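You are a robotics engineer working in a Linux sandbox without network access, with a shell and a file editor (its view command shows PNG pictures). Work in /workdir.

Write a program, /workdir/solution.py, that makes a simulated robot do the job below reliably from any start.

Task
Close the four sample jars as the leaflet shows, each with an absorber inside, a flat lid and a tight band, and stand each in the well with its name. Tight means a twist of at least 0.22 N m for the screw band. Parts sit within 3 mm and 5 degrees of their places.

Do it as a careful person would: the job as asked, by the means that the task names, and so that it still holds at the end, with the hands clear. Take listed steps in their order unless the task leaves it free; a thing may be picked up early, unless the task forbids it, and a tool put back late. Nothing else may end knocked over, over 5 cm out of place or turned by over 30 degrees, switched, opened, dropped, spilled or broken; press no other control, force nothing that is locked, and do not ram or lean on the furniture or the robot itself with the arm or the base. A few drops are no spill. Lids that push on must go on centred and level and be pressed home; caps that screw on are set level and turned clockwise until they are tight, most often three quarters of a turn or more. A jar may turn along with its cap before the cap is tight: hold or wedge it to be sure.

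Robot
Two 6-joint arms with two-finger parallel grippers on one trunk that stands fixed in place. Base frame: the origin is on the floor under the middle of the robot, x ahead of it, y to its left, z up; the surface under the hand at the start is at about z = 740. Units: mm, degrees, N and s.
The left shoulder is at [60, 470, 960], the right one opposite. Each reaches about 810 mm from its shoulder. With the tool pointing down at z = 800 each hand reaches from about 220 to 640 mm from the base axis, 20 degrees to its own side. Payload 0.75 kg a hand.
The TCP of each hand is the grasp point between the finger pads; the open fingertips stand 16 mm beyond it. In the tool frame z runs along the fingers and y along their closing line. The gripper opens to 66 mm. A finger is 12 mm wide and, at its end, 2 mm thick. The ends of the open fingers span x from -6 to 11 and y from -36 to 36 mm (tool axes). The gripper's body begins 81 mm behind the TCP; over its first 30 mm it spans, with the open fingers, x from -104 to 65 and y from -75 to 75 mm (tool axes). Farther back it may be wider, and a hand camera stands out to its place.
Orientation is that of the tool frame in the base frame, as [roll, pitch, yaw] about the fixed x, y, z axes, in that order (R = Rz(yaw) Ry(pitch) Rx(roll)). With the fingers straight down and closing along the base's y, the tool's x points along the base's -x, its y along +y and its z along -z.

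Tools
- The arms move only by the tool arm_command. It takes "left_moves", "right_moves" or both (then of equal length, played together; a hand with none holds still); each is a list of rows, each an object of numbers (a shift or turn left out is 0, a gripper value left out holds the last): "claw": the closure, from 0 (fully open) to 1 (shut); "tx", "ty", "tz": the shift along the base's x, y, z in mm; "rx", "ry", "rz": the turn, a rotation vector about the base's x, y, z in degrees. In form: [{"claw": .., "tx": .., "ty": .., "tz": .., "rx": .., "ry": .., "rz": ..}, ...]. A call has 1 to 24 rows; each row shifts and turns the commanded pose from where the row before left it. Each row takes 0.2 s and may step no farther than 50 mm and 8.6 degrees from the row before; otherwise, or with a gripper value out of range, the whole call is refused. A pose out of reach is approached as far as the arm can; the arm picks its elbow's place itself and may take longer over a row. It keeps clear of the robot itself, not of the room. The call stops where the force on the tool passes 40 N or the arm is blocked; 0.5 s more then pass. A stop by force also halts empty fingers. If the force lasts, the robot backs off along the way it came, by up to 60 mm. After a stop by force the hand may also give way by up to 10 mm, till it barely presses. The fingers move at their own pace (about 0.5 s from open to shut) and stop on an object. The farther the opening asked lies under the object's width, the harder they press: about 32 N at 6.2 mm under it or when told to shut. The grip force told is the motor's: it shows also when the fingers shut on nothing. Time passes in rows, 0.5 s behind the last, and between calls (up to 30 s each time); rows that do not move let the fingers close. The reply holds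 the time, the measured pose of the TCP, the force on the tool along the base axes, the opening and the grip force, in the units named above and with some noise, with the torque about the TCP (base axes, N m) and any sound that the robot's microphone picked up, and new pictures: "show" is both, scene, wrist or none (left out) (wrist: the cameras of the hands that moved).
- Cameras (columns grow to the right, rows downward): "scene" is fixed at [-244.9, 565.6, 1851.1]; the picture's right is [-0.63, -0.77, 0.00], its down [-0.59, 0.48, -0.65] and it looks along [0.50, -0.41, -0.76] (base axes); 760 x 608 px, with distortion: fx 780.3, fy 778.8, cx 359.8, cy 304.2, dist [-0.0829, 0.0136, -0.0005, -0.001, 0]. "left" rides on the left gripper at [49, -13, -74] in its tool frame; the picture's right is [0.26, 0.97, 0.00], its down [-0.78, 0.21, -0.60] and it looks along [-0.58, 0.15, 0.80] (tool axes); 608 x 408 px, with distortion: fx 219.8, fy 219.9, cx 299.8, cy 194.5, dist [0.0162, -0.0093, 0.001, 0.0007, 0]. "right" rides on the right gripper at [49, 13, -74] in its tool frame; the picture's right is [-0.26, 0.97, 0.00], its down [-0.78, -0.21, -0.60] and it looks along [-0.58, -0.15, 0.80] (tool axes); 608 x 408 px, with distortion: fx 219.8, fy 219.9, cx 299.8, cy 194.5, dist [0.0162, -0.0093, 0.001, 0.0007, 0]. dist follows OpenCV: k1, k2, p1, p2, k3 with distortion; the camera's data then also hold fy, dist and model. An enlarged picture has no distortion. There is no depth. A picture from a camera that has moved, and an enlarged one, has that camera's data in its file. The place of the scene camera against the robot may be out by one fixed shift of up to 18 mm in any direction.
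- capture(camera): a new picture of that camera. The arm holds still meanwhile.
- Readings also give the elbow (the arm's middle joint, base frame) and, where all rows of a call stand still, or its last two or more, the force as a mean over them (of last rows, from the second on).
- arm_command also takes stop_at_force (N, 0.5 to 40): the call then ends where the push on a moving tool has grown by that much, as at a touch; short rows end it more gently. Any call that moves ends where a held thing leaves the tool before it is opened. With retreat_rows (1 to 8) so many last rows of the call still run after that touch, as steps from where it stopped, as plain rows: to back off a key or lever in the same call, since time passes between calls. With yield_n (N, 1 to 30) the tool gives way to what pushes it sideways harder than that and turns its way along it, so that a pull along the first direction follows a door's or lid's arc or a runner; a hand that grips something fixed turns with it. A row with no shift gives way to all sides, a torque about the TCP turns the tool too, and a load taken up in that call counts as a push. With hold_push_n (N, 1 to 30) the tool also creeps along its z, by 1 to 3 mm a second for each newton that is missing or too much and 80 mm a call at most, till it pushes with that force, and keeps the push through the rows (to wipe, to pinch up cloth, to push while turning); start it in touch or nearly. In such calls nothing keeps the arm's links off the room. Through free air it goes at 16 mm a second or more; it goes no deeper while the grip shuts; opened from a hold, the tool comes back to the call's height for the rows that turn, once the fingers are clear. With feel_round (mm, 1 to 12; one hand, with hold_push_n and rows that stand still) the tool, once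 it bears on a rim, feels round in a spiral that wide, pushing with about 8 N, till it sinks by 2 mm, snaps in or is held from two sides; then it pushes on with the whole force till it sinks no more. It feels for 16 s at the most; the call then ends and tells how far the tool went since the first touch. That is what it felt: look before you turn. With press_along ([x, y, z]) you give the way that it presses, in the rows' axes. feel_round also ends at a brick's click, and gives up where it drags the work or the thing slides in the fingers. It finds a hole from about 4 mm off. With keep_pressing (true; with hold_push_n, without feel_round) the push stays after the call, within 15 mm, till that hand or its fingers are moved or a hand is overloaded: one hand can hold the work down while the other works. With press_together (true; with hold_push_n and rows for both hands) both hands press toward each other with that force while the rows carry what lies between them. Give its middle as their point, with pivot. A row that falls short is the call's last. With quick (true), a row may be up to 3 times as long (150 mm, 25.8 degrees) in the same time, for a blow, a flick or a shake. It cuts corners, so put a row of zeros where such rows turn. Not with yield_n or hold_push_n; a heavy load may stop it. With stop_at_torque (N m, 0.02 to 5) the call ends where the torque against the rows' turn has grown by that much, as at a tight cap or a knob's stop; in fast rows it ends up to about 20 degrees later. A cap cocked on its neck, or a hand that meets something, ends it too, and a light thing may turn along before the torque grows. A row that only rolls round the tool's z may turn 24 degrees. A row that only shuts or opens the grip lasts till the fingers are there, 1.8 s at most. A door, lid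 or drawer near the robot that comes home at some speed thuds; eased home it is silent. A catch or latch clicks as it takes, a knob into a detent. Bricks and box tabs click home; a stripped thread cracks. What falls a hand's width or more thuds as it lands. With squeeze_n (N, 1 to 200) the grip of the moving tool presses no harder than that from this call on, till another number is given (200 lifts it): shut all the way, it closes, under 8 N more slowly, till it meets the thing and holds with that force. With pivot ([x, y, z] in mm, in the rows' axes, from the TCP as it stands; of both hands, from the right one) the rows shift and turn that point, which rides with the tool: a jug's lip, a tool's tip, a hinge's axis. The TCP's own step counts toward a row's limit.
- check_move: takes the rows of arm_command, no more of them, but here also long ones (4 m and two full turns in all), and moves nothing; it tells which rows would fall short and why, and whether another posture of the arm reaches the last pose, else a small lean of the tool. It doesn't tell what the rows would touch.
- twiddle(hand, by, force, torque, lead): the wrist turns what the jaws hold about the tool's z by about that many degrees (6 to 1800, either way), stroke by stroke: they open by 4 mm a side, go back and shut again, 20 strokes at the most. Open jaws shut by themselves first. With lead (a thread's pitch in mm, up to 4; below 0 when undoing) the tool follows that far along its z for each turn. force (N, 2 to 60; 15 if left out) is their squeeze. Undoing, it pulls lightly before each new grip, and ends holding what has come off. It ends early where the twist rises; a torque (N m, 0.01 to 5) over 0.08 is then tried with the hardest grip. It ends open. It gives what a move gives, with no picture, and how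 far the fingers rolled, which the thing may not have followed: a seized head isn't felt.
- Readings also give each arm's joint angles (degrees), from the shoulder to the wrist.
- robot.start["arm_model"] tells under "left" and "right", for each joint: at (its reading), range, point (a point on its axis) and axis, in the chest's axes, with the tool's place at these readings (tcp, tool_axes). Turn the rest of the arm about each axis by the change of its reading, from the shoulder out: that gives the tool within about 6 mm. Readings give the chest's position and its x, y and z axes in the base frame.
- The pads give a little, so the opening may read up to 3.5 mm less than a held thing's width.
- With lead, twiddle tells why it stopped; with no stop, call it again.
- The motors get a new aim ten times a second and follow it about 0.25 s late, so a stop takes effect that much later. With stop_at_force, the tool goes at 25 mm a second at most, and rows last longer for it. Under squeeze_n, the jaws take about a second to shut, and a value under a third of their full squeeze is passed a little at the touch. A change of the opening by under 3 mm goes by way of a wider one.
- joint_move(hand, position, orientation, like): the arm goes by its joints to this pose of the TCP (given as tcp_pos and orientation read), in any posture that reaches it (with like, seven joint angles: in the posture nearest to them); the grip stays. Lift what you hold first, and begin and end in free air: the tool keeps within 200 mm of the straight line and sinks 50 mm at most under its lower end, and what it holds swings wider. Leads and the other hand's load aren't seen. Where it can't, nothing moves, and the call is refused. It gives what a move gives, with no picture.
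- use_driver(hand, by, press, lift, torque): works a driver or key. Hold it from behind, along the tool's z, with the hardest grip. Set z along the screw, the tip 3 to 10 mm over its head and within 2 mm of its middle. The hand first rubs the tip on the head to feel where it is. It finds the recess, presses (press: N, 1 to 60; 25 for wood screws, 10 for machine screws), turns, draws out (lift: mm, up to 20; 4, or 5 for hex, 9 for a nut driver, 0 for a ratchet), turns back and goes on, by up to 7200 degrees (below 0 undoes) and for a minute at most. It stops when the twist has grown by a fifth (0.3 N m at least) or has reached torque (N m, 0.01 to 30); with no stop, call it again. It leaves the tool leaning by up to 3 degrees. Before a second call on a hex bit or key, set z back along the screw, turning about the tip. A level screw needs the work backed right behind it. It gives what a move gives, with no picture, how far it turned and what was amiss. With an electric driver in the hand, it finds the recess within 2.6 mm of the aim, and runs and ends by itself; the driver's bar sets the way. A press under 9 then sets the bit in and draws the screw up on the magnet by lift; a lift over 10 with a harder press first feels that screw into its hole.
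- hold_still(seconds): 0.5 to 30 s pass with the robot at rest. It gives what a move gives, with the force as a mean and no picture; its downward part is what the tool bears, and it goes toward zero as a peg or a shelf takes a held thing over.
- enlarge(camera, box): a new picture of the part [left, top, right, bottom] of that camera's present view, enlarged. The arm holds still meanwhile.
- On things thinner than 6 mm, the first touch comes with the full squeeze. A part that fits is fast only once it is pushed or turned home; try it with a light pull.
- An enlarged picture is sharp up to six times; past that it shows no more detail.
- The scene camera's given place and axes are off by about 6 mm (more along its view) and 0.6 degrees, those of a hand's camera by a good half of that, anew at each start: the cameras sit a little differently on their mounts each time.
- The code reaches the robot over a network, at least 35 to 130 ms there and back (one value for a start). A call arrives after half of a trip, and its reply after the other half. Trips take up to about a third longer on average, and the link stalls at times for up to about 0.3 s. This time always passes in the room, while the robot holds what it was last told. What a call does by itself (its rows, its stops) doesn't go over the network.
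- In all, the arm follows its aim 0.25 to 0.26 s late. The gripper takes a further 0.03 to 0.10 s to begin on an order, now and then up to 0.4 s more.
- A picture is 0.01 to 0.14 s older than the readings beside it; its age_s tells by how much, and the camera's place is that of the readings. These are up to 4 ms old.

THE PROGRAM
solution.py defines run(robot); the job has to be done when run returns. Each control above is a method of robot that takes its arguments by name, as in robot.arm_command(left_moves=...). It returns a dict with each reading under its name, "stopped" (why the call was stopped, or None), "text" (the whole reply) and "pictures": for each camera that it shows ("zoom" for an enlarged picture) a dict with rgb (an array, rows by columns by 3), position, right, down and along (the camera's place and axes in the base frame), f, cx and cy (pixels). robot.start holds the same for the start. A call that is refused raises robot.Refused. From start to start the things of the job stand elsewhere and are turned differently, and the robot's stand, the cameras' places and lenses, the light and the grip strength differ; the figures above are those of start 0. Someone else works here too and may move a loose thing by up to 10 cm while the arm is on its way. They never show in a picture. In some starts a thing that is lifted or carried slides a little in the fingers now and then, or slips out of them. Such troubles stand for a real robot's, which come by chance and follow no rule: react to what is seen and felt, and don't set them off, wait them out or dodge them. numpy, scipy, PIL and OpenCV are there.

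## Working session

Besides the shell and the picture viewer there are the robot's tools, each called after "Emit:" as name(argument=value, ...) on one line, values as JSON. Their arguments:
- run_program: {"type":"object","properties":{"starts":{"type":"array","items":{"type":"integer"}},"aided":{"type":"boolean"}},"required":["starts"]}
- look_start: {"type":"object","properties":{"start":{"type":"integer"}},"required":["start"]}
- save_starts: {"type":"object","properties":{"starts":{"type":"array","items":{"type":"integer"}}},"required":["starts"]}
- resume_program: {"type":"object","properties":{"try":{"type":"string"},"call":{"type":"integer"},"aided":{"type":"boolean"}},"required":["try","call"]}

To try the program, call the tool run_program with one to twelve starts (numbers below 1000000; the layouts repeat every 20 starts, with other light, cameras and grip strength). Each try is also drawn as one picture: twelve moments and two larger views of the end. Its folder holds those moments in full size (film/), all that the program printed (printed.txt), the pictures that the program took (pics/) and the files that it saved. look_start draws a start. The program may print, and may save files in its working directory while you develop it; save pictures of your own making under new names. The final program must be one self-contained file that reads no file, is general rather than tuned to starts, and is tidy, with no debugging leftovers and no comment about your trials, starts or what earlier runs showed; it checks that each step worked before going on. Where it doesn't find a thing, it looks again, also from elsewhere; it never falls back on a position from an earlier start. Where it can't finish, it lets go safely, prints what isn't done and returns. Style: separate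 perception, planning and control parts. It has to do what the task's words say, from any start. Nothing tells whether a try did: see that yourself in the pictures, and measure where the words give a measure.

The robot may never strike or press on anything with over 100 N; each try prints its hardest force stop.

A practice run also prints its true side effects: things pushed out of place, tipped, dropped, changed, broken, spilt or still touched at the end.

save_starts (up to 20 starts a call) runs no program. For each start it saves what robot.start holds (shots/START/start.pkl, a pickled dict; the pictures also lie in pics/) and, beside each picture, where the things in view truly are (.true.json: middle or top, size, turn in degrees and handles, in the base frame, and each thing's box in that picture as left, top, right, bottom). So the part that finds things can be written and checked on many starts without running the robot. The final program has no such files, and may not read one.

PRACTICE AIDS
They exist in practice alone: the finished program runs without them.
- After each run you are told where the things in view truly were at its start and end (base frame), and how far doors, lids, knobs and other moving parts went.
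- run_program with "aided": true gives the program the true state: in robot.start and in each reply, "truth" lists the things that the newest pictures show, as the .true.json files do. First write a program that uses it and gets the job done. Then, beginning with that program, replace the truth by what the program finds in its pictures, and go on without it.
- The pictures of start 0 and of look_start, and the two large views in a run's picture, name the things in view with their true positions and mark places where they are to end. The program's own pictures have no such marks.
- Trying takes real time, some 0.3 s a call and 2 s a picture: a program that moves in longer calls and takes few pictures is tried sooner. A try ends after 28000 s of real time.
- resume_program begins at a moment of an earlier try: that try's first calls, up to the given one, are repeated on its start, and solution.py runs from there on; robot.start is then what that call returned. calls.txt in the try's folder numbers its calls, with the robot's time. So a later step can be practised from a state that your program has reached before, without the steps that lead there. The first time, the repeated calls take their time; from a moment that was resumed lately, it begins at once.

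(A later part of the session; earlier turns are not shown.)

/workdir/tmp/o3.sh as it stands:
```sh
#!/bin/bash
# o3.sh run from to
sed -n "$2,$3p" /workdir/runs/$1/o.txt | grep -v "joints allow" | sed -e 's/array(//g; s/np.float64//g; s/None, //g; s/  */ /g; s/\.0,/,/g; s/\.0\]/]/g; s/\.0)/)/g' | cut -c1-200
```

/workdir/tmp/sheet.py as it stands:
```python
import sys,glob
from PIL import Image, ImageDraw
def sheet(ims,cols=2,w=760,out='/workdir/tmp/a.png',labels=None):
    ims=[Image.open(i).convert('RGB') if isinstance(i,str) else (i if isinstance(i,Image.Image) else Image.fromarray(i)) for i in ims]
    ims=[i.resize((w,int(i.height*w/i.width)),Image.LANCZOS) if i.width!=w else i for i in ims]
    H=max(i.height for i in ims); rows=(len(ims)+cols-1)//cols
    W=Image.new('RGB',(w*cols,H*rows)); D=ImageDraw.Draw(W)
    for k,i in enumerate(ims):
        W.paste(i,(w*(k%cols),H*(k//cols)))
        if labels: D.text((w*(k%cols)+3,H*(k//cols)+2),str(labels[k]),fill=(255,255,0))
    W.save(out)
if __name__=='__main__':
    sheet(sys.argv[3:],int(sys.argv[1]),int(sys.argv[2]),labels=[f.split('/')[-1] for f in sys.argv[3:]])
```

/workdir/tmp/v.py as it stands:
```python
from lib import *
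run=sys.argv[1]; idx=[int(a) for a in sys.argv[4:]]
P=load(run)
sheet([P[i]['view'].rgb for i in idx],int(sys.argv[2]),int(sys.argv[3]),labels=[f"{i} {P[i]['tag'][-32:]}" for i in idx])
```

```bash
cd /workdir; tmp/o3.sh 041_start127 682 720; echo; tmp/o3.sh 041_start136 680 731; echo; tmp/o3.sh 041_start154 462 486;  tmp/o3.sh 041_start154 668 686
```

```text
===== tighten ['tomato'] call 829 real 874 cpu 59
pic 178 t=1317 call=831 tighten/cover/topmost/examine/look_in
pic 179 t=1317 call=832 tighten/cover/topmost/examine/glance
 holder ([361. , 82.7, 768. ]), -170.4, 130, (0.76)) TRUE ([355, 84, 753], -170, 0)
 seated ('band', [414.7, 38.6, 816.8]), 'tilt', 0.4, 'q', 0.98) TRUE ([408, 40, 809], -8, 0)
 grip 66.0 -> 66.0 at [406.16 50.59 888.84] lean 14 F [-5.1 6. 2.8] q [52. 33. 77. -3. 57. -2.]
pic 180 t=1324 call=836 tighten
 refit ('band', [413.7, 39.4, 816.7]), 'tilt', 0.3, 'q', 0.97) moved [-1. 0.8 -0.1] TRUE ([408, 40, 809], -8, 0)
 slid to [ 0. -1.8 -1.7] ['straddle', 'approach']
 trim [ 0.48 -0.03 0.72] F [ 12.4 -15.2 1.2]
 trim [ 0.48 -0.03 0. ] F [ 12.4 -15.2 1.2]
 trim [-0.09 0.16 0. ] F [-7. 7.1 0.1]
 trim [0.01 0.36 0. ] F [-2.6 3.5 1.9]
 trim [0.23 0.17 0. ] F [ 1.9 -2.1 3.6]
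 trim [-0.06 0.76 0. ] F [ 2.7 -3.7 3.6]
 trim [0.04 0.57 0. ] F [-4.9 5.8 3.5]
 sink False [ 0.79 -0.11 5.1 ]
!! Setback: the fingers have come down on something.
 grip 66.0 -> 66.0 at [414.37 39.39 827.96] lean 1 F [ 0.3 -1.1 3.8] q [ 52. 50. 57. -3. 74. 133.]
pic 181 t=1352 call=851 tighten/cover/topmost/examine/look_in
pic 182 t=1352 call=852 tighten/cover/topmost/examine/glance
 holder ([361.4, 82.9, 768.2]), -170.4, 122, (0.76)) TRUE ([355, 84, 753], -170, 0)
 seated ('band', [414.8, 38.9, 816.5]), 'tilt', 0.3, 'q', 0.96) TRUE ([408, 40, 809], -8, 0)
 grip 66.0 -> 66.0 at [409.46 48.89 891.93] lean 15 F [ 11.6 -16.1 -2.3] q [52. 33. 77. -3. 57. -2.]
pic 183 t=1360 call=856 tighten
 refit ('band', [413.6, 39.9, 816.6]), 'tilt', 0.3, 'q', 0.97) moved [-1.2 1. 0. ] TRUE ([408, 40, 809], -8, 0)
 slid to [-0.4 -0.6 -1. ] ['straddle', 'approach']
 trim [ 0.75 -0.06 1.75] F [-0.4 1.3 1.6]
 trim [ 0.75 -0.06 0. ] F [-0.4 1.3 1.6]
 trim [-0.07 -0.67 -2.56] F [-13.9 19.3 0.8]
 trim [-0.05 0.03 -3.01] F [ 5.4 -7.6 2.7]
 sink True [ 0.06 0.13 -0.69]
 trim [ 0.06 0.13 -0.69] F [-6.8 7.6 3.1]
 grip 0.0 -> 57.9 at [414.26 40.19 822.49] lean 0 F [-2.1 1.7 3.6] q [ 52. 50. 57. -3. 74. 133.]
 screw (280, 8, 11, 0.15) False q5 -147.0 [416. 39.3 813.9] F [-8. 9. 15.] M 0.09 w 56.9 (806, 67) (779, 102)
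 grip 66.0 -> 65.7 at [414.37 41.29 799.75] lean 0 F [-7.8 8.9 2.8] q [ 52. 52. 58. -3. 71. -147.]
pic 184 t=1406 call=877 tighten
 refit ('band', [415. , 40.4, 813.4]), 'tilt', 0.1, 'q', 0.93) moved [ 1.4 0.5 -3.1] TRUE ([409, 41, 806], 66, 0)
 slid to [ 0.2 -1.9 1.6] ['straddle', 'approach']

===== tighten ['spinach'] call 846 real 911 cpu 59
pic 178 t=1399 call=848 tighten/cover/topmost/examine/look_in
pic 179 t=1399 call=849 tighten/cover/topmost/examine/glance
 holder ([364.4, 80.7, 767.1]), -89.7, 124, (0.78)) TRUE ([361, 77, 753], -90, 0)
 seated ('band', [413.9, 34.9, 819.6]), 'tilt', 10.5, 'q', 0.95) TRUE ([411, 31, 812], -130, 11)
 grip 66.0 -> 65.7 at [409.26 45.55 893.27] lean 15 F [-1.2 1.3 3.9] q [51. 33. 75. 1. 57. -1.]
pic 180 t=1404 call=853 tighten/cover/_n/nudge
 refit ('band', [413.3, 34.7, 819.6]), 'tilt', 10.9, 'q', 0.91) moved [-0.6 -0.1 -0. ] TRUE ([411, 31, 812], -130, 11)
 slid to [-2.6 1.3 -3.3] ['straddle', 'approach']
 trim [ 0.64 -0.31 0.35] F [ 13.8 -15. -0.5]
 trim [ 0.64 -0.31 0. ] F [ 13.8 -15. -0.5]
 trim [0.63 0.29 1.19] F [-10.6 14.2 -0.3]
 trim [ 0.73 -0.01 0. ] F [-11.2 14.1 0.1]
 sink False [ 0.74 -0.41 16.89]
!! Setback: the fingers have come down on something.
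 grip 66.0 -> 65.7 at [415.36 34.55 840.03] lean 0 F [-9.3 12.5 2.1] q [ 52. 50. 53. 0. 77. -32.]
pic 181 t=1437 call=870 tighten/cover/topmost/examine/look_in
pic 182 t=1437 call=871 tighten/cover/topmost/examine/glance
 holder ([364.7, 80.9, 767.1]), -89.7, 116, (0.77)) TRUE ([361, 77, 753], -90, 0)
 seated ('band', [414.2, 35.1, 819.8]), 'tilt', 10.5, 'q', 0.95) TRUE ([411, 31, 812], -130, 11)
 grip 66.0 -> 65.7 at [411.63 47.37 894.26] lean 15 F [ 13.2 -16.4 -1.1] q [51. 33. 75. 1. 56. -1.]
pic 183 t=1442 call=875 tighten/cover/_n/nudge
 refit ('band', [413.2, 35. , 819.4]), 'tilt', 10.9, 'q', 0.91) moved [-1. -0.1 -0.4] TRUE ([411, 31, 812], -130, 11)
 slid to [-3.1 1.7 -3.7] ['straddle', 'approach']
 trim [-0.36 -0.01 -1.04] F [ 3.5 -4.4 -2.8]
 trim [-0.36 -0.01 0. ] F [ 3.5 -4.4 -2.8]
 trim [0.64 0.11 2.09] F [-9.4 13. 0.3]
 trim [0.54 0. 0. ] F [-10. 13.5 1.8]
 trim [ 0.64 -0.49 0. ] F [-11.1 14.2 2.6]
 trim [-0.27 0.5 -3.98] F [-14.9 18.9 -0.2]
 trim [0.03 0. 0. ] F [-4.3 5.1 3.7]
 sink False [ 0.04 -0.5 11.93]
!! Setback: the fingers have come down on something.
 grip 66.0 -> 65.7 at [414.45 34.94 834.73] lean 0 F [-5.3 7.1 3.3] q [ 52. 50. 53. 0. 76. -31.]
pic 184 t=1477 call=895 tighten/cover/topmost/examine/look_in
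pic 185 t=1477 call=896 tighten/cover/topmost/examine/glance
 holder ([364.7, 80.9, 767.2]), -89.7, 110, (0.75)) TRUE ([361, 77, 753], -90, 0)
 seated ('band', [414.2, 35.1, 819.7]), 'tilt', 10.6, 'q', 0.97) TRUE ([411, 31, 812], -130, 11)
 grip 66.0 -> 65.7 at [412.99 49.48 895.15] lean 15 F [ 11.5 -15.6 -1.7] q [51. 32. 76. 1. 56. -2.]
pic 186 t=1482 call=900 tighten/cover/_n/nudge
 refit ('band', [413.3, 34.8, 819.8]), 'tilt', 11, 'q', 0.89) moved [-0.9 -0.3 0.1] TRUE ([411, 31, 812], -130, 11)
 slid to [-1.8 2.3 -3.3] ['straddle', 'approach']
 trim [ 0.2 -0.55 -0.28] F [ 2.2 -2. -1.8]
 trim [ 0.2 -0.55 0. ] F [ 2.2 -2. -1.8]
 trim [-0.1 -0.55 0. ] F [ 6.2 -9.1 2.5]
 trim [-0.32 0.74 -0.39] F [ 4.9 -6.8 4.6]
 trim [-0.01 0.05 -2.5 ] F [-5.3 6.1 1.6]
 trim [-0.01 0.05 0. ] F [-6.2 8.3 3.1]
 trim [ 0.39 -0.34 0. ] F [-6.5 7.8 3. ]
 sink False [ 0.9 -1.13 12.97]
!! Setback: the fingers have come down on something.
 grip 66.0 -> 65.7 at [415.36 34.35 835.92] lean 1 F [ 4. -5.5 4.6] q [ 52. 50. 53. 0. 75. -32.]

===== square_lid ['spinach'] call 551 real 656 cpu 50
pic 118 t=924 call=553 square_lid/cover/topmost/examine/look_in
pic 119 t=924 call=554 square_lid/cover/topmost/examine/glance
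 holder ([492.3, 78.1, 766.6]), -98.1, 75, (0.91)) TRUE ([497, 82, 753], -98, 0)
 seated ('lid', [538.3, 24.6, 809.5]), 'tilt', 0.2, 'q', 0.92) TRUE ([543, 28, 807], -106, 0)
 grip 66.0 -> 66.0 at [526.43 36.49 889.91] lean 16 F [ 10.7 -10. 3.8] q [43. 56. 34. -2. 73. -3.]
pic 120 t=932 call=558 square_lid/cover/_n/nudge
 refit ('lid', [538.3, 23.3, 809.4]), 'tilt', 0.9, 'q', 0.96) moved [-0. -1.2 -0.1] TRUE ([543, 28, 807], -106, 0)
 slid to [ 16.1 -47.6 -3.5] ['come_round', 'approach']
 text 562 left hand out of reach, approached as far as the arm can: row 8 (row 8: joint 2 at its end (1 is at the shoulder); short by 3.0 mm and 0.0 degrees)
 trim [-0.25 0.96 5.45] F [-10.9 8.6 -0.2]
!! Setback: the fingers have come down on something.
 grip 66.0 -> 66.0 at [537.86 24.26 823.92] lean 15 F [-10.5 8.8 1.3] q [ 43. 70. 17. -2. 76. -75.]
 text 575 left hand out of reach, approached as far as the arm can: row 3 (row 3: joint 2 at its end (1 is at the shoulder); short by 5.0 mm and 0.0 degrees)
pic 121 t=986 call=579 square_lid/cover/topmost/examine/look_in
pic 122 t=986 call=580 square_lid/cover/topmost/examine/glance
 holder None TRUE ([497, 82, 753], -98, 0)
 seated ('lid', [534.7, 27.2, 810.9]), 'tilt', 6.8, 'q', 0.95) TRUE ([539, 31, 809], -121, 8)
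 grip 66.0 -> 66.0 at [526.67 35.89 897.49] lean 16 F [ 21.7 -19.8 0.2] q [43. 56. 32. -2. 74. -3.]
pic 123 t=994 call=584 square_lid/cover/_n/nudge
 refit ('lid', [534.7, 26.4, 811.4]), 'tilt', 6.6, 'q', 0.93) moved [-0. -0.8 0.5] TRUE ([539, 31, 809], -121, 8)
 slid to [ 10.7 -43.9 -6.4] ['come_round', 'approach']
 trim [ 1.07 -0.92 5.36] F [-12.2 12.7 1.8]
!! Setback: the fingers have come down on something.
 grip 66.0 -> 66.2 at [536.97 23.89 822.87] lean 15 F [-11.7 11.7 1.5] q [ 44. 70. 18. -2. 76. -80.]
 grip 0.0 -> 57.6 at [451.06 38.9 820.3 ] lean 0 F [-18.6 20.5 1.2] q [ 48. 58. 42. -2. 79. 133.]
 text 855 stopped in row 14 (left hand): the torque grew by the amount asked; the commanded pose is now the measured one
 screw (280, 8, 11, 0.15) True q5 37.0 [451.9 37.2 818.7] F [-15. 16. -2.] M 0.0 w 58.0 (806, 173) (779, -47)
 grip 66.0 -> 66.1 at [452.21 36.31 818.08] lean 1 F [ 10.4 -13.5 1.6] q [48. 58. 43. -2. 77. 37.]
pic 167 t=1500 call=862 tighten
 refit ('band', [450.5, 38.1, 812.5]), 'tilt', 0.2, 'q', 0.94) moved [-0.5 -1.1 -1. ] TRUE ([455, 40, 805], 173, 0)
 slid to [ 1.1 0.3 -2. ] ['straddle', 'approach']
 trim [ 0.13 -0.47 6.15] F [-4.4 6.3 -2.8]
 trim [ 0.13 -0.47 0. ] F [-4.4 6.3 -2.8]
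 trim [-0.32 -0.38 0.79] F [ 9. -9.9 1.9]
 trim [-0.42 -0.28 0. ] F [-12.5 14.2 0. ]
 trim [-0.42 -0.38 0. ] F [-7.8 7.2 1.7]
 trim [-0.8 -0.09 0. ] F [ 6.8 -8.2 3.4]
 trim [-0.79 0.11 0. ] F [-8.5 10.4 1.2]
 sink False [-0.69 0.01 5.14]
!! Setback: the fingers have come down on something.
 grip 66.0 -> 66.1 at [449.83 38.13 823.98] lean 0 F [-4.6 5.5 2.8] q [ 48. 57. 42. -2. 79. 133.]
pic 168 t=1540 call=883 tighten/cover/topmost/examine/look_in
pic 169 t=1540 call=884 tighten/cover/topmost/examine/glance
```

```bash
cd /workdir; tmp/o3.sh 041_start154 92 153 | grep -v "  trim"; tmp/o3.sh 041_start154 244 262| grep -v "  trim"
```

```text
===== fetch_holder [] call 56 real 163 cpu 25
pic 24 t=131 call=59 fetch_holder/look_at_holder
 holder ([492.4, 78.5, 766.3]), -97.6, 443, (0.96)) TRUE ([497, 82, 753], -97, 0)
pic 25 t=134 call=61 fetch_holder/clear_way/inspect
 refit ('jar', 'pumpkin', [338.9, 114.9, 776.4]), 'tilt', 19.7, 'q', 0.85) moved [ 0.5 -0.4 -1.8] TRUE ([341, 119, 769], 88, 0)
 refit ('jar', 'pumpkin', [338.9, 114.9, 776.4]), 'tilt', 19.7, 'q', 0.83) moved [ 2.8 -0.5 -2.8] TRUE ([341, 119, 769], 88, 0)
 refit ('jar', 'pumpkin', [338.5, 115. , 777.7]), 'tilt', 22.1, 'q', 0.83) moved [ 1.4 -1.2 0.3] TRUE ([341, 119, 769], 88, 0)
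 near ('jar', 'pumpkin', [338.9, 114.9, 776.4]), 'tilt', 19.7, 'q', 0.85) TRUE ([341, 119, 769], 88, 0)
pic 26 t=139 call=64 fetch_holder/clear_way/shift_aside/pick
 refit None moved None TRUE ([341, 119, 769], 88, 0)
!! Setback: the jar is no longer where it was.
 grip 66.0 -> 66.1 at [329.45 122.49 826.22] lean 12 F [ 1.5 -2.2 5.4] q [ 54. 23. 108. -8. 38. 12.]
pic 27 t=145 call=68 fetch_holder/look_at_holder
 holder ([492.3, 78.4, 766.5]), -97.6, 445, (0.96)) TRUE ([497, 82, 753], -97, 0)
pic 28 t=154 call=72 fetch_holder/clear_way/inspect
 near ('band', [323.6, -18.3, 753.9]), 'tilt', 0.1, 'q', 0.99) TRUE ([329, -18, 747], 133, 0)
pic 29 t=160 call=76 fetch_holder/clear_way/shift_aside/pick
 refit ('band', [323.2, -18.4, 753.8]), 'tilt', 0.2, 'q', 0.98) moved [-0.4 -0. -0.1] TRUE ([329, -18, 747], 133, 0)
 slid to [-0.7 0.1 1. ] ['straddle', 'approach']
 trim [-0.32 0.05 -0.37] F [6.8 9.5 0.5]
 trim [-0.32 0.05 0. ] F [6.8 9.5 0.5]
 trim [ 0.26 -0.49 -1.97] F [ 0.6 -1.3 2.4]
 trim [-0.42 -0.43 -0.22] F [-1.4 -4. 1.7]
 trim [-0.53 -0.54 0. ] F [ -7.7 -13.5 4.4]
 sink True [-0.21 0.25 0.21]
 trim [-0.21 0.25 0.21] F [2.3 3.6 3.4]
 grip 0.0 -> 57.8 at [324.42 -15.04 761.29] lean 2 F [-5.5 -9.6 2.7] q [61. 50. 68. -0. 60. 3.]
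pic 30 t=190 call=93 fetch_holder/clear_way/shift_aside/put_aside/bring_over/check_hold
 refit ('band', [306.7, -77. , 774.2]), 'tilt', 0.3, 'q', 0.93) moved [ 0. -0.8 0.3] TRUE ([313, -77, 767], 133, 0)
 held ('band', [306.7, -77. , 774.2]), 'tilt', 0.3, 'q', 0.93) in tool [ 3.94 -0.41 7.34] w 57.8
 slid to [0.9 0.5 1.7] ['put_aside', 'approach']
 trim [-1.61 -0.06 -0.77] F [2.1 2.7 1.1]
 RELEASE right band [306.4, -76.04, 754.21] tilt 0.3 TRUE ([313, -76, 747], 133, 0) ([449, -164, 766], -74, 0) [-136, 88, -19]
 grip 66.0 -> 65.9 at [307.95 -72.19 761.42] lean 2 F [-1.8 -2.7 0.3] q [59. 40. 88. -1. 50. 2.]
pic 31 t=209 call=103 fetch_holder/clear_way/inspect
 refit ('jar', 'pumpkin', [339. , 114.9, 776.6]), 'tilt', 19.3, 'q', 0.85) moved [ 0.5 -0.3 -2.1] TRUE ([341, 119, 769], 88, 0)
 near ('jar', 'pumpkin', [339. , 114.9, 776.6]), 'tilt', 19.3, 'q', 0.85) TRUE ([341, 119, 769], 88, 0)
pic 32 t=214 call=106 fetch_holder/clear_way/shift_aside/pick
 refit None moved None TRUE ([341, 119, 769], 88, 0)
!! Setback: the jar is no longer where it was.
 grip 66.0 -> 66.1 at [329.3 121.65 824.22] lean 11 F [ 0.2 -1.4 6. ] q [ 55. 23. 107. -9. 39. 10.]
pic 33 t=220 call=110 fetch_holder/look_at_holder
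 holder ([492.5, 78.6, 766.5]), -97.6, 447, (0.96)) TRUE ([497, 82, 753], -97, 0)
pic 34 t=222 call=112 fetch_holder/clear_way/inspect
 refit ('jar', 'pumpkin', [338.7, 115.1, 776.7]), 'tilt', 18.3, 'q', 0.88) moved [ 0.7 -0.4 -2.3] TRUE ([341, 119, 769], 88, 0)
 near ('jar', 'pumpkin', [338.7, 115.1, 776.7]), 'tilt', 18.3, 'q', 0.88) TRUE ([341, 119, 769], 88, 0)
pic 35 t=226 call=115 fetch_holder/clear_way/shift_aside/pick
 refit None moved None TRUE ([341, 119, 769], 88, 0)
!! Setback: the jar is no longer where it was.
 grip 66.0 -> 66.1 at [329.81 122.89 825.86] lean 10 F [ 1.8 -0.7 5.8] q [ 54. 23. 106. -7. 40. 11.]
pic 36 t=232 call=119 fetch_holder/look_at_holder
 holder ([492.2, 78.5, 766.4]), -97.6, 454, (0.96)) TRUE ([497, 82, 753], -97, 0)
pic 37 t=234 call=121 fetch_holder/clear_way/inspect
 refit ('jar', 'pumpkin', [340.3, 113.9, 774.4]), 'tilt', 22.8, 'q', 0.78) moved [ 1.8 -1.4 -4.3] TRUE ([341, 119, 769], 88, 0)
 refit ('jar', 'pumpkin', [338.2, 115.2, 777.6]), 'tilt', 24, 'q', 0.65) moved [ 2.3 -0.1 -0.3] TRUE ([341, 119, 769], 88, 0)
 refit ('jar', 'pumpkin', [339.6, 114.4, 775.3]), 'tilt', 21.3, 'q', 0.83) moved [ 0.9 -1.3 -2.6] TRUE ([341, 119, 769], 88, 0)
 near ('jar', 'pumpkin', [339.6, 114.4, 775.3]), 'tilt', 21.3, 'q', 0.83) TRUE ([341, 119, 769], 88, 0)
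pic 38 t=240 call=124 fetch_holder/clear_way/shift_aside/pick
 refit None moved None TRUE ([341, 119, 769], 88, 0)
!! Setback: the jar is no longer where it was.
 grip 66.0 -> 66.1 at [329.74 123.36 823.01] lean 13 F [0.9 0.7 5.1] q [ 54. 22. 109. -9. 35. 10.]
===== <lambda> [] call 126 real 240 cpu 32
===== stand_jar ['pumpkin'] call 255 real 377 cpu 36
pic 61 t=459 call=257 stand_jar/choose/inspect
 refit ('jar', 'pumpkin', [338.6, 115.1, 776.7]), 'tilt', 17.7, 'q', 0.9) moved [ 0.7 -0.4 -3.1] TRUE ([341, 119, 769], 88, 0)
 near ('jar', 'pumpkin', [338.6, 115.1, 776.7]), 'tilt', 17.7, 'q', 0.9) TRUE ([341, 119, 769], 88, 0)
pic 62 t=463 call=260 stand_jar/pick
 refit None moved None TRUE ([341, 119, 769], 88, 0)
!! Setback: the jar is no longer where it was.
 grip 63.8 -> 64.1 at [330.03 121.53 826.61] lean 10 F [ 0.2 -1.5 5.4] q [ 54. 24. 106. -7. 41. 13.]
pic 63 t=469 call=264 stand_jar/choose/inspect
 refit ('jar', 'pumpkin', [338.8, 115.3, 776.5]), 'tilt', 18.9, 'q', 0.84) moved [ 0.9 -0.3 -2.2] TRUE ([341, 119, 769], 88, 0)
 refit ('jar', 'pumpkin', [338.8, 115.2, 776.4]), 'tilt', 18.8, 'q', 0.84) moved [ 3.1 -0.3 -3.6] TRUE ([341, 119, 769], 88, 0)
 near ('jar', 'pumpkin', [337.9, 116. , 771.4]), 'tilt', 0.3, 'q', 0.86) TRUE ([341, 119, 769], 88, 0)
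pic 64 t=473 call=267 stand_jar/pick
 refit ('jar', 'pumpkin', [339. , 116.3, 770.9]), 'tilt', 0.1, 'q', 0.77) moved [ 1.2 0.4 -0.5] TRUE ([341, 119, 769], 88, 0)
 slid to [-0.6 0.3 -0.6] ['come_round', 'approach']
 trim [ 0.73 -0.52 -1.47] F [-0.6 0.2 -0.7]
 grip 0.0 -> 54.3 at [342.3 113.44 781.14] lean 2 F [ 0.8 0.1 -0.7] q [52. 35. 96. -2. 47. 4.]
pic 65 t=497 call=282 stand_jar/bring_over/check_hold
 refit ('jar', 'pumpkin', [465.8, 129.1, 818.7]), 'tilt', 3.8, 'q', 0.83) moved [ 1.9 -1.3 0.4] TRUE ([467, 135, 816], 89, 0)
```

```bash
cd /workdir; tmp/o3.sh 041_start142 656 856 | grep -v "  trim\|refit None\|^ ('[ls]" | head -120; tmp/o3.sh 041_start135 944 985
```

```text
===== add_band ['tomato'] call 805 real 878 cpu 61
pic 171 t=1314 call=807 add_band/cover/topmost/examine/look_in
pic 172 t=1314 call=808 add_band/cover/topmost/examine/glance
 holder ([373. , 80.4, 765.4]), 90.9, 271, (0.75)) TRUE ([370, 79, 753], 91, 0)
 seated ('lid', [321.3, 34.4, 807.1]), 'tilt', 0.2, 'q', 0.95) TRUE ([318, 33, 807], -60, 0)
pic 173 t=1318 call=810 add_band/cover/choose/survey
pic 174 t=1322 call=812 add_band/cover/choose/survey
pic 175 t=1324 call=814 add_band/cover/choose/survey
pic 176 t=1327 call=816 add_band/cover/choose/survey
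 refit ('band', [427.1, 70.1, 763. ]), 'tilt', 11.2, 'q', 0.65) moved [ 2.2 -1.7 0.9] TRUE ([408, 37, 812], -77, 9)
 refit ('band', [ 505. , -248.2, 763.3]), 'tilt', 17.2, 'q', 0.61) moved [ 0.3 1. -0.4] TRUE ([408, 37, 812], -77, 9)
survey 
 ('band', [ 508. , -247.4, 768.5]), 'tilt', 0, 'q', 0.95) 
pic 177 t=1336 call=818 add_band/cover/choose/inspect
 refit ('band', [ 502.5, -251. , 771.8]), 'tilt', 24, 'q', 0.62) moved [-0.6 0.3 1.1] TRUE ([408, 37, 812], -77, 9)
 near None TRUE ([408, 37, 812], -77, 9)
pic 178 t=1341 call=820 add_band/cover/choose/inspect
 refit ('band', [ 508.6, -247.8, 770.3]), 'tilt', 0.4, 'q', 0.98) moved [1. 0.9 1.6] TRUE ([408, 37, 812], -77, 9)
 near None TRUE ([408, 37, 812], -77, 9)
pic 179 t=1344 call=822 add_band/cover/choose/inspect
pic 180 t=1349 call=824 add_band/cover/choose/survey
pic 181 t=1352 call=826 add_band/cover/choose/survey
pic 182 t=1355 call=828 add_band/cover/choose/survey
pic 183 t=1358 call=830 add_band/cover/choose/survey
pic 184 t=1364 call=833 add_band/cover/choose/survey
pic 185 t=1367 call=835 add_band/cover/choose/survey
pic 186 t=1370 call=837 add_band/cover/choose/survey
pic 187 t=1373 call=839 add_band/cover/choose/survey
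pic 188 t=1375 call=841 add_band/cover/choose/survey
 refit ('band', [427.8, 67.5, 761.2]), 'tilt', 17.2, 'q', 0.68) moved [ 0.4 0.1 -0.7] TRUE ([408, 37, 812], -77, 9)
 refit ('band', [ 505.3, -250.5, 767.5]), 'tilt', 26.3, 'q', 0.79) moved [-1.1 -0.4 1.8] TRUE ([408, 37, 812], -77, 9)
 refit ('band', [449.4, 26.3, 767.1]), 'tilt', 9.5, 'q', 0.81) moved [-2.3 0.7 2.8] TRUE ([408, 37, 812], -77, 9)
 refit ('band', [337.5, 133.1, 768.2]), 'tilt', 24.1, 'q', 0.71) moved [-0.1 1. 2.6] TRUE ([316, 127, 812], 141, 11)
 refit ('band', [446.7, 133.5, 765.1]), 'tilt', 22.6, 'q', 0.65) moved [-0.5 -0.3 0.7] TRUE ([404, 127, 812], 42, 9)
 refit ('band', [405.4, 37.5, 761.9]), 'tilt', 25.4, 'q', 0.67) moved [-0. -0.4 -0. ] TRUE ([408, 37, 812], -77, 9)
 refit ('band', [746.2, 66.5, 763.3]), 'tilt', 23.6, 'q', 0.73) moved [-0.3 0.2 0.1] TRUE ([408, 37, 812], -77, 9)
 refit ('band', [764.4, 131.4, 760.4]), 'tilt', 15.6, 'q', 0.69) moved [ 1.5 -0.3 -1.1] TRUE ([404, 127, 812], 42, 9)
 refit ('band', [714.6, 72. , 765.8]), 'tilt', 19.7, 'q', 0.61) moved [-1.2 0.1 1.4] TRUE ([408, 37, 812], -77, 9)
survey 
 ('band', [ 513.9, -257.1, 754.9]), 'tilt', 0.1, 'q', 0.93) 
pic 189 t=1395 call=845 add_band/cover/choose/inspect
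 near None TRUE ([408, 37, 812], -77, 9)
pic 190 t=1402 call=849 add_band/cover/choose/inspect
 near None TRUE ([408, 37, 812], -77, 9)
pic 191 t=1406 call=852 add_band/cover/choose/inspect
 refit ('band', [ 508.7, -248. , 766.5]), 'tilt', 6.8, 'q', 0.84) moved [1. 1.1 4.4] TRUE ([408, 37, 812], -77, 9)
pic 192 t=1411 call=854 add_band/cover/choose/survey
pic 193 t=1414 call=856 add_band/cover/choose/survey
pic 194 t=1417 call=858 add_band/cover/choose/survey
pic 195 t=1419 call=860 add_band/cover/choose/survey
pic 196 t=1425 call=863 add_band/cover/choose/survey
pic 197 t=1428 call=865 add_band/cover/choose/survey
pic 198 t=1431 call=867 add_band/cover/choose/survey
pic 199 t=1433 call=869 add_band/cover/choose/survey
pic 200 t=1436 call=871 add_band/cover/choose/survey
 refit ('band', [ 511.4, -246.7, 763.9]), 'tilt', 11.8, 'q', 0.83) moved [ 3.9 3.5 -0. ] TRUE ([408, 37, 812], -77, 9)
 refit ('band', [423.6, 125.6, 769.2]), 'tilt', 24.8, 'q', 0.62) moved [-1.3 0.2 2.6] TRUE ([404, 127, 812], 42, 9)
 refit ('band', [732.6, 60.9, 764.9]), 'tilt', 13.9, 'q', 0.7) moved [-0.2 -0.1 0.3] TRUE ([408, 37, 812], -77, 9)
 refit ('band', [787.1, 27.5, 761.8]), 'tilt', 29.6, 'q', 0.73) moved [ 1. -0.2 -0.4] TRUE ([408, 37, 812], -77, 9)
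 refit ('band', [755.6, 125.3, 760.9]), 'tilt', 15.7, 'q', 0.66) moved [ 0.4 -0.2 -0.8] TRUE ([404, 127, 812], 42, 9)
 refit ('band', [312.6, 124.6, 762.4]), 'tilt', 20.2, 'q', 0.61) moved [ 0.6 -1.3 -0.2] TRUE ([316, 127, 812], 141, 11)
survey 
 ('band', [ 511.3, -253. , 756.9]), 'tilt', 0.1, 'q', 0.98) 
pic 201 t=1457 call=875 add_band/cover/choose/inspect
 near None TRUE ([408, 37, 812], -77, 9)
pic 202 t=1462 call=878 add_band/cover/choose/inspect
 near None TRUE ([408, 37, 812], -77, 9)
pic 203 t=1465 call=880 add_band/cover/choose/inspect
 refit ('band', [ 508.5, -247.9, 767. ]), 'tilt', 7, 'q', 0.83) moved [1.1 1.3 3.8] TRUE ([408, 37, 812], -77, 9)
!! Setback: no band is to be had.
 grip 66.0 -> 66.0 at [ 491.19 -256.79 994.03] lean 0 F [ 2.3 1.1 -5.9] q [25. 25. 68. 2. 89. -2.]
===== return_holder [] call 1219 real 1351 cpu 71
 grip 66.0 -> 65.9 at [335.02 131.6 839.61] lean 0 F [ 2.4 -2.8 4.8] q [ 51. 26. 98. -1. 58. 136.]
pic 207 t=2070 call=1223 return_holder/look_at_holder
 holder ([373.6, 89.4, 766.5]), 170.4, 333, (0.79)) TRUE ([370, 91, 753], 171, 0)
pic 208 t=2088 call=1231 return_holder/look_at_holder
 holder ([441. , 91.1, 764.8]), 170.6, 286, (0.69)) TRUE ([439, 93, 753], 171, 0)
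pic 209 t=2107 call=1239 return_holder/look_at_holder
 holder ([507.9, 92.2, 765.7]), 170.5, 318, (0.8)) TRUE ([505, 95, 753], 171, 0)
pic 210 t=2124 call=1247 return_holder/look_at_holder
 holder ([524.6, 89.9, 765.8]), 170.5, 318, (0.79)) TRUE ([521, 93, 753], 171, 0)
pic 211 t=2140 call=1255 return_holder/look_at_holder
 holder ([528.6, 89. , 765.8]), 170.7, 331, (0.8)) TRUE ([525, 92, 753], 171, 0)
pic 212 t=2155 call=1263 return_holder/look_at_holder
 holder ([529.5, 88.3, 765.5]), 170.8, 316, (0.79)) TRUE ([526, 91, 753], 171, 0)
!! Setback: the holder is not back in its place.
 grip 66.0 -> 66.1 at [428.97 73.93 803.08] lean 10 F [ 0.8 -0.6 -7.8] q [49. 43. 75. -9. 57. 45.]
 grip 66.0 -> 66.1 at [428.43 73.99 843.86] lean 10 F [-0.2 1.5 -6.9] q [50. 39. 73. -8. 62. 45.]
pic 213 t=2175 call=1274 return_holder/look_at_holder
 holder ([529.4, 88.2, 765.2]), 171, 304, (0.75)) TRUE ([527, 91, 753], 171, 0)
pic 214 t=2190 call=1282 return_holder/look_at_holder
 holder ([529.3, 88.2, 765.1]), 171, 296, (0.73)) TRUE ([527, 91, 753], 171, 0)
pic 215 t=2206 call=1290 return_holder/look_at_holder
 holder ([529.5, 88.2, 765.1]), 171.1, 312, (0.75)) TRUE ([527, 91, 753], 171, 0)
pic 216 t=2222 call=1298 return_holder/look_at_holder
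 holder ([529.8, 88.2, 764.7]), 171.3, 299, (0.72)) TRUE ([527, 91, 753], 172, 0)
pic 217 t=2238 call=1306 return_holder/look_at_holder
 holder ([529.8, 88.1, 765. ]), 171.3, 291, (0.72)) TRUE ([527, 91, 753], 172, 0)
pic 218 t=2253 call=1314 return_holder/look_at_holder
 holder ([530.1, 88.3, 764.7]), 171.4, 298, (0.72)) TRUE ([528, 91, 753], 172, 0)
!! Setback: the holder is not back in its place.
 grip 66.0 -> 66.1 at [430.86 71.14 802.92] lean 10 F [ 1.1 -1.2 -7.7] q [50. 43. 74. -9. 56. 46.]
 grip 66.0 -> 66.1 at [430.01 70.4 843.28] lean 10 F [ 0.8 -2. -7.5] q [50. 40. 72. -8. 62. 45.]
pic 219 t=2273 call=1325 return_holder/look_at_holder
 holder ([531.7, 87.9, 765.7]), 171.4, 333, (0.8)) TRUE ([528, 91, 753], 172, 0)
!! Setback: no way to push the holder.
 grip 66.0 -> 66.1 at [512.81 106.03 930.05] lean 8 F [-19.5 14.5 -3.9] q [39. 45. 46. -1. 83. 1.]
 grip 66.0 -> 66.1 at [514.1 105.78 969.21] lean 7 F [-22.2 17.5 -7.3] q [39. 47. 35. -1. 92. 1.]
pic 220 t=2279 call=1330 return_holder/look_at_holder
 holder ([531.3, 87.8, 766.4]), 171.7, 322, (0.75)) TRUE ([528, 91, 753], 172, 0)
!! Setback: no way to push the holder.
 grip 66.0 -> 66.1 at [506.68 104.7 935.69] lean 8 F [ 14.1 -11.8 0.1] q [39. 43. 48. -1. 82. 2.]
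===== rest ['left'] call 1332 real 1489 cpu 82
```

```bash
cd /workdir/tmp; cat lib.py; python v.py 041_start154 3 600 25 26 37 63 64 24
```

```text
import pickle,glob,sys,time,json
sys.path.insert(0,'/workdir/tmp')
for f in sorted(glob.glob('/workdir/src/[a-z]_*.py')): exec(compile(open(f).read(),f,'exec'))
from sheet import sheet
np.set_printoptions(precision=2,suppress=True,linewidth=200)
def load(run):
    P=pickle.load(open(sorted(glob.glob(f'/workdir/runs/{run}*/pics.pkl'),key=len)[0],'rb'))
    for p in P:
        if np.ndim(p['pic']['rgb'])<3: p['pic']['rgb']=cv2.imdecode(p['pic']['rgb'],1)
        v=p['view']=View(p['pic'],p['camera'])
        if p.get('tool') is not None:
            for hull in finger_hulls(p['width']): v.hide(apply(p['tool'],hull),1.0)
    return P
def draw(v,items,scale=1,base=None):
    im=cv2.resize(v.rgb,None,fx=scale,fy=scale,interpolation=cv2.INTER_CUBIC) if base is None else base
    for pts,col in items:
        for p in (v.project(pts)+.5)*scale-.5: cv2.circle(im,(int(round(p[0])),int(round(p[1]))),1,col if not isinstance(col,int) else (255,0,255),-1)
    return im
def drawfit(v,outline,f,scale=1,base=None):
    pts=apply(f.pose,outline[:,:3]); return draw(v,[(pts[f.good],(0,255,255)),(pts[~f.good&f.seen],(255,0,0))],scale,base)
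```

View /workdir/tmp/a.png

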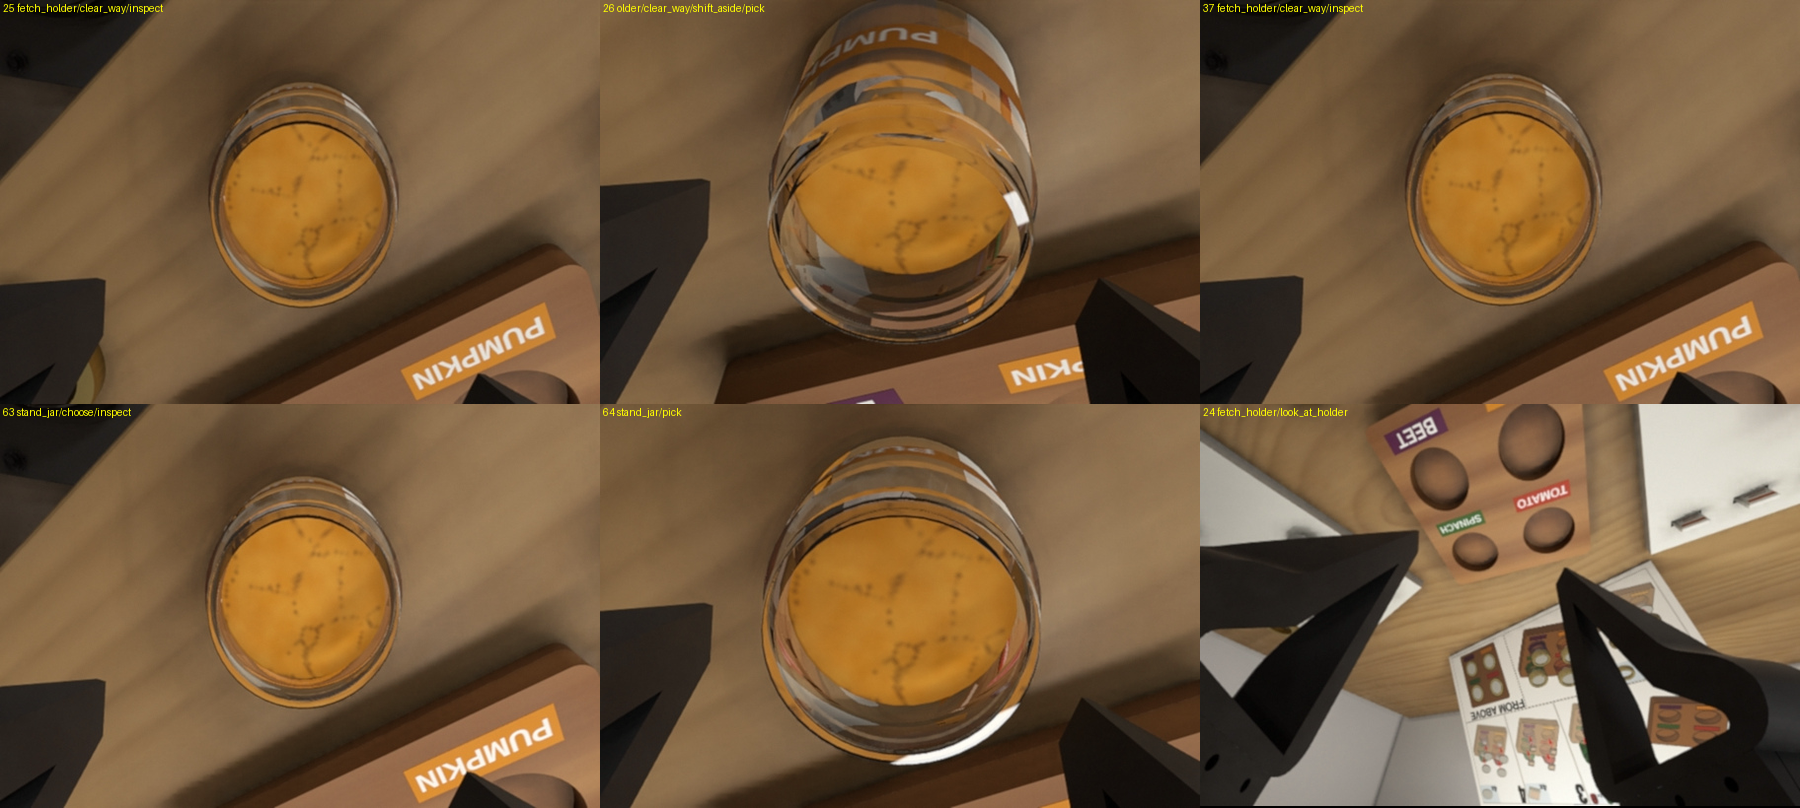

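```bash
cd /workdir/tmp; python v.py 041_start142 3 600 177 178 179 189 190 201; cat ../src/b_ztable.py; sed -n 1,110p ../src/b_perception.py
```

```text
class Table:
    """The table from above, pieced together from pictures: its wood, its boards and the leaflet."""

    CELL, CORNER = 2.0, np.array([100.0, -700.0])

    def __init__(self):
        self.xy = self.CORNER + self.CELL * np.moveaxis(np.indices((420, 740)), 0, -1)
        self.colours = np.zeros(self.xy.shape[:2] + (3,), np.float32)
        self.steepness = np.zeros(self.xy.shape[:2])
        self.wood = self.boards = np.zeros(self.xy.shape[:2], bool)
        self.heights = np.where(self.xy[..., 0] < 205, PLATFORM_Z, TABLE_Z).astype(np.float32)

    def cells(self, points):
        index = np.rint((np.asarray(points)[..., :2] - self.CORNER) / self.CELL).astype(int)
        return tuple(np.moveaxis(np.clip(index, 0, np.array(self.heights.shape) - 1), -1, 0))

    def hull(self, points):
        """The cells under the convex hull of some points."""
        mask = np.zeros(self.heights.shape, np.uint8)
        return cv2.fillConvexPoly(mask, cv2.convexHull(np.stack(self.cells(points)[::-1], -1).astype(np.int32)), 1) > 0

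    def disc(self, radius):
        return disc(radius, self.CELL)

    def add(self, view):
        points = np.dstack([self.xy, np.full(self.heights.shape, BOARD_Z)])
        pixels, sight = view.project(points), view.camera[:3, 3] - points
        steepness = sight[..., 2] / np.linalg.norm(sight, axis=2) * view.shows(pixels) * (view.local(points)[..., 2] > 10)
        better = steepness > 0.9 * self.steepness
        self.colours[better], self.steepness[better] = view.sample(view.log, pixels)[better], steepness[better]

    def read(self, holder):
        """Tell wood, boards and leaflet apart. The leaflet leans back behind the holder's first place."""
        seen, tint, light = self.steepness > 0.5, chroma(self.colours), self.colours.mean(2)
        warmth, middle = tint.sum(2), seen & (np.abs(self.xy - (480, 50)) < (200, 640)).all(2)
        wood_warmth = np.percentile(warmth[middle], 65)
        self.wood = seen & (np.abs(warmth - wood_warmth) < 0.25) & like(self.colours, WOOD_TINT, 0.3)
        white = seen & (warmth < wood_warmth - 0.28) & like(self.colours, WHITE_TINT, 0.3)
        white &= light > np.median(light[middle & self.wood]) - 0.3
        count, patches = cv2.connectedComponents(cv2.morphologyEx(white.astype(np.uint8), cv2.MORPH_OPEN, self.disc(9)))
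        self.boards = np.zeros_like(white)
        for patch in (self.xy[patches == label] for label in range(1, count)):
            x, y = patch.mean(0) - holder[:2, 3]
            box = cv2.minAreaRect(patch.astype(np.float32))
            if len(patch) * self.CELL ** 2 > 20000 and max(box[1]) < 380 and -190 < x < 130 and abs(y) < 480:
                self.boards |= self.hull(cv2.boxPoints(box))
        beside = cv2.dilate(self.boards.astype(np.uint8), self.disc(12)) > 0
        ahead, aside = np.moveaxis(self.xy - holder[:2, 3], -1, 0)
        paper = white & ~beside & (ahead > 105) & (np.abs(aside) < 330)
        paper = cv2.morphologyEx(paper.astype(np.uint8), cv2.MORPH_OPEN, self.disc(4))
        behind = np.maximum.accumulate(cv2.dilate(paper, self.disc(14)), 0).cumsum(0) * self.CELL
        self.heights = np.maximum.reduce([np.where(self.xy[..., 0] < 205, PLATFORM_Z, TABLE_Z), self.boards * BOARD_Z,
                                          np.minimum(TABLE_Z + 1.8 * behind, 1010)]).astype(np.float32)


# ====================================================================== perception

TABLE_Z, BOARD_Z, HOLDER_Z, PLATFORM_Z = 740.0, 755.0, 766.0, 830.0
HOLDER_SIZE = (180.0, 190.0, 26.0)
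WELL_RADIUS = 28.85
WELLS = {"tomato": (-46.0, 52.0), "spinach": (46.0, 52.0), "pumpkin": (-46.0, -36.0), "beet": (46.0, -36.0)}
LABEL_SIZE, LABEL_BELOW = (56.0, 16.0), 41.5
# The step in log red, green and blue from the holder's wood to each label.
LABEL_STEP = {"tomato": (0.15, -0.65, -0.35), "spinach": (-0.8, -0.1, -0.25),
              "pumpkin": (0.25, 0.15, -0.4), "beet": (-0.55, -0.8, 0.1)}
TIP_Z, PAD_X = 16.0, 3.5  # the fingertips' ends and the pads' middle, in the tool frame
LIGHTER, DARKER, ANY = unit([1, 1, 1]), -unit([1, 1, 1]), np.zeros(3)


class View:
    """A picture and its camera. Points to project are given in the base frame."""

    def __init__(self, picture, camera=None):
        self.rgb = np.asarray(picture["rgb"])
        self.size = np.array(self.rgb.shape[1::-1])
        self.focal = np.array([picture["f"], picture.get("fy", picture["f"])])
        self.centre = np.array([picture["cx"], picture["cy"]])
        self.dist = np.array(picture.get("dist", np.zeros(5)), float)
        self.camera = stated_camera(picture) if camera is None else camera
        self.log = np.log(cv2.GaussianBlur(self.rgb.astype(np.float32), (0, 0), 0.7) + 10)
        self.free = np.ones(self.rgb.shape[:2], np.uint8)

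    def local(self, points):
        return apply(inv(self.camera), points)

    def project(self, points):
        p = self.local(points)
        depth = np.maximum(p[..., 2], 1e-3)
        x, y = p[..., 0] / depth, p[..., 1] / depth
        if self.dist.any():
            k1, k2, p1, p2, k3 = self.dist
            r2 = np.minimum(x * x + y * y, 3.2)
            gain = 1 + r2 * (k1 + r2 * (k2 + r2 * k3))
            x, y = (x * gain + 2 * p1 * x * y + p2 * (r2 + 2 * x * x),
                    y * gain + 2 * p2 * x * y + p1 * (r2 + 2 * y * y))
        return np.clip(np.stack([x, y], -1) * self.focal + self.centre, -1e4, 1e4)

    def scale(self, point):
        """Pixels per mm at a point."""
        return self.focal[0] / max(self.local(point)[2], 10.0)

    def sample(self, image, pixels):
        pixels = pixels.astype(np.float32)
        return cv2.remap(image, pixels[..., 0], pixels[..., 1], cv2.INTER_LINEAR, borderMode=cv2.BORDER_REPLICATE)

    def shows(self, pixels):
        """Which pixels lie in the picture and clear of the fingers."""
        inside = ((pixels > 2) & (pixels < self.size - 3)).all(-1)
        at = np.clip(np.rint(pixels).astype(int), 0, self.size - 1)
        return inside & (self.free[at[..., 1], at[..., 0]] > 0)

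    def hide(self, points, margin=0.0):
        """Mark the convex hull of these points, and margin mm around it, as hidden."""
        hull = cv2.convexHull(np.rint(self.project(points)).astype(np.int32))
        cv2.fillConvexPoly(self.free, hull, 0)
        if margin:
            cv2.polylines(self.free, [hull], True, 0, int(2 * margin * self.scale(np.mean(points, 0))) + 1)

    def ground(self, centre, half, cell):
        """The level plane through centre as a map: its points, their log colours, and which are seen."""
        steps = np.arange(-int(half / cell), int(half / cell) + 1) * cell
        points = np.stack(np.broadcast_arrays(centre[0] + steps[None], centre[1] + steps[:, None], centre[2]), -1)
        pixels = self.project(points)
        blur = np.clip(0.4 * cell * self.focal[0] / norm(centre - self.camera[:3, 3]), 0.3, 4.0)
        colours = self.sample(cv2.GaussianBlur(self.log, (0, 0), blur), pixels)
        return points, colours, self.shows(pixels) & (self.local(points)[..., 2] > 10)


def stated_camera(picture):
    return pose(picture["position"], orthonormal(np.transpose([picture[k] for k in ("right", "down", "along")])))


def chroma(colours):
    """Red against green and green against blue, from log colours."""
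    return np.stack([colours[..., 0] - colours[..., 1], colours[..., 1] - colours[..., 2]], -1)


# An outline is an array with a row for each of its points: the point, the direction of the
# edge there, the direction out of the shape, and the colour step expected on the way out.

def line_outline(a, b, out, step, gap=3.0):
    a, b = np.asarray(a, float), np.asarray(b, float)
    return np.array([np.r_[a + f * (b - a), unit(b - a), out, step]
                     for f in np.linspace(0, 1, max(2, int(norm(b - a) / gap)))])


def circle_outline(centre, radius, step, count=60):
    angles = np.arange(count) * 2 * np.pi / count
    out = np.c_[np.cos(angles), np.sin(angles), 0 * angles]
    return np.c_[np.asarray(centre) + radius * out, np.cross(UP, out), out, np.tile(step, (count, 1))]


def box_outline(centre, size, step, gap=3.0, corner=1.5):
    sides = []
    for out in np.array([[1.0, 0, 0], [-1, 0, 0], [0, 1, 0], [0, -1, 0]]):
        along = np.cross(UP, out)
        middle = np.asarray(centre) + out * (np.abs(out[:2]) @ size[:2]) / 2
        half = along * (np.abs(along[:2]) @ size[:2] / 2 - corner)
        sides.append(line_outline(middle - half, middle + half, out, step, gap))
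    return np.vstack(sides)


def holder_outline():
```

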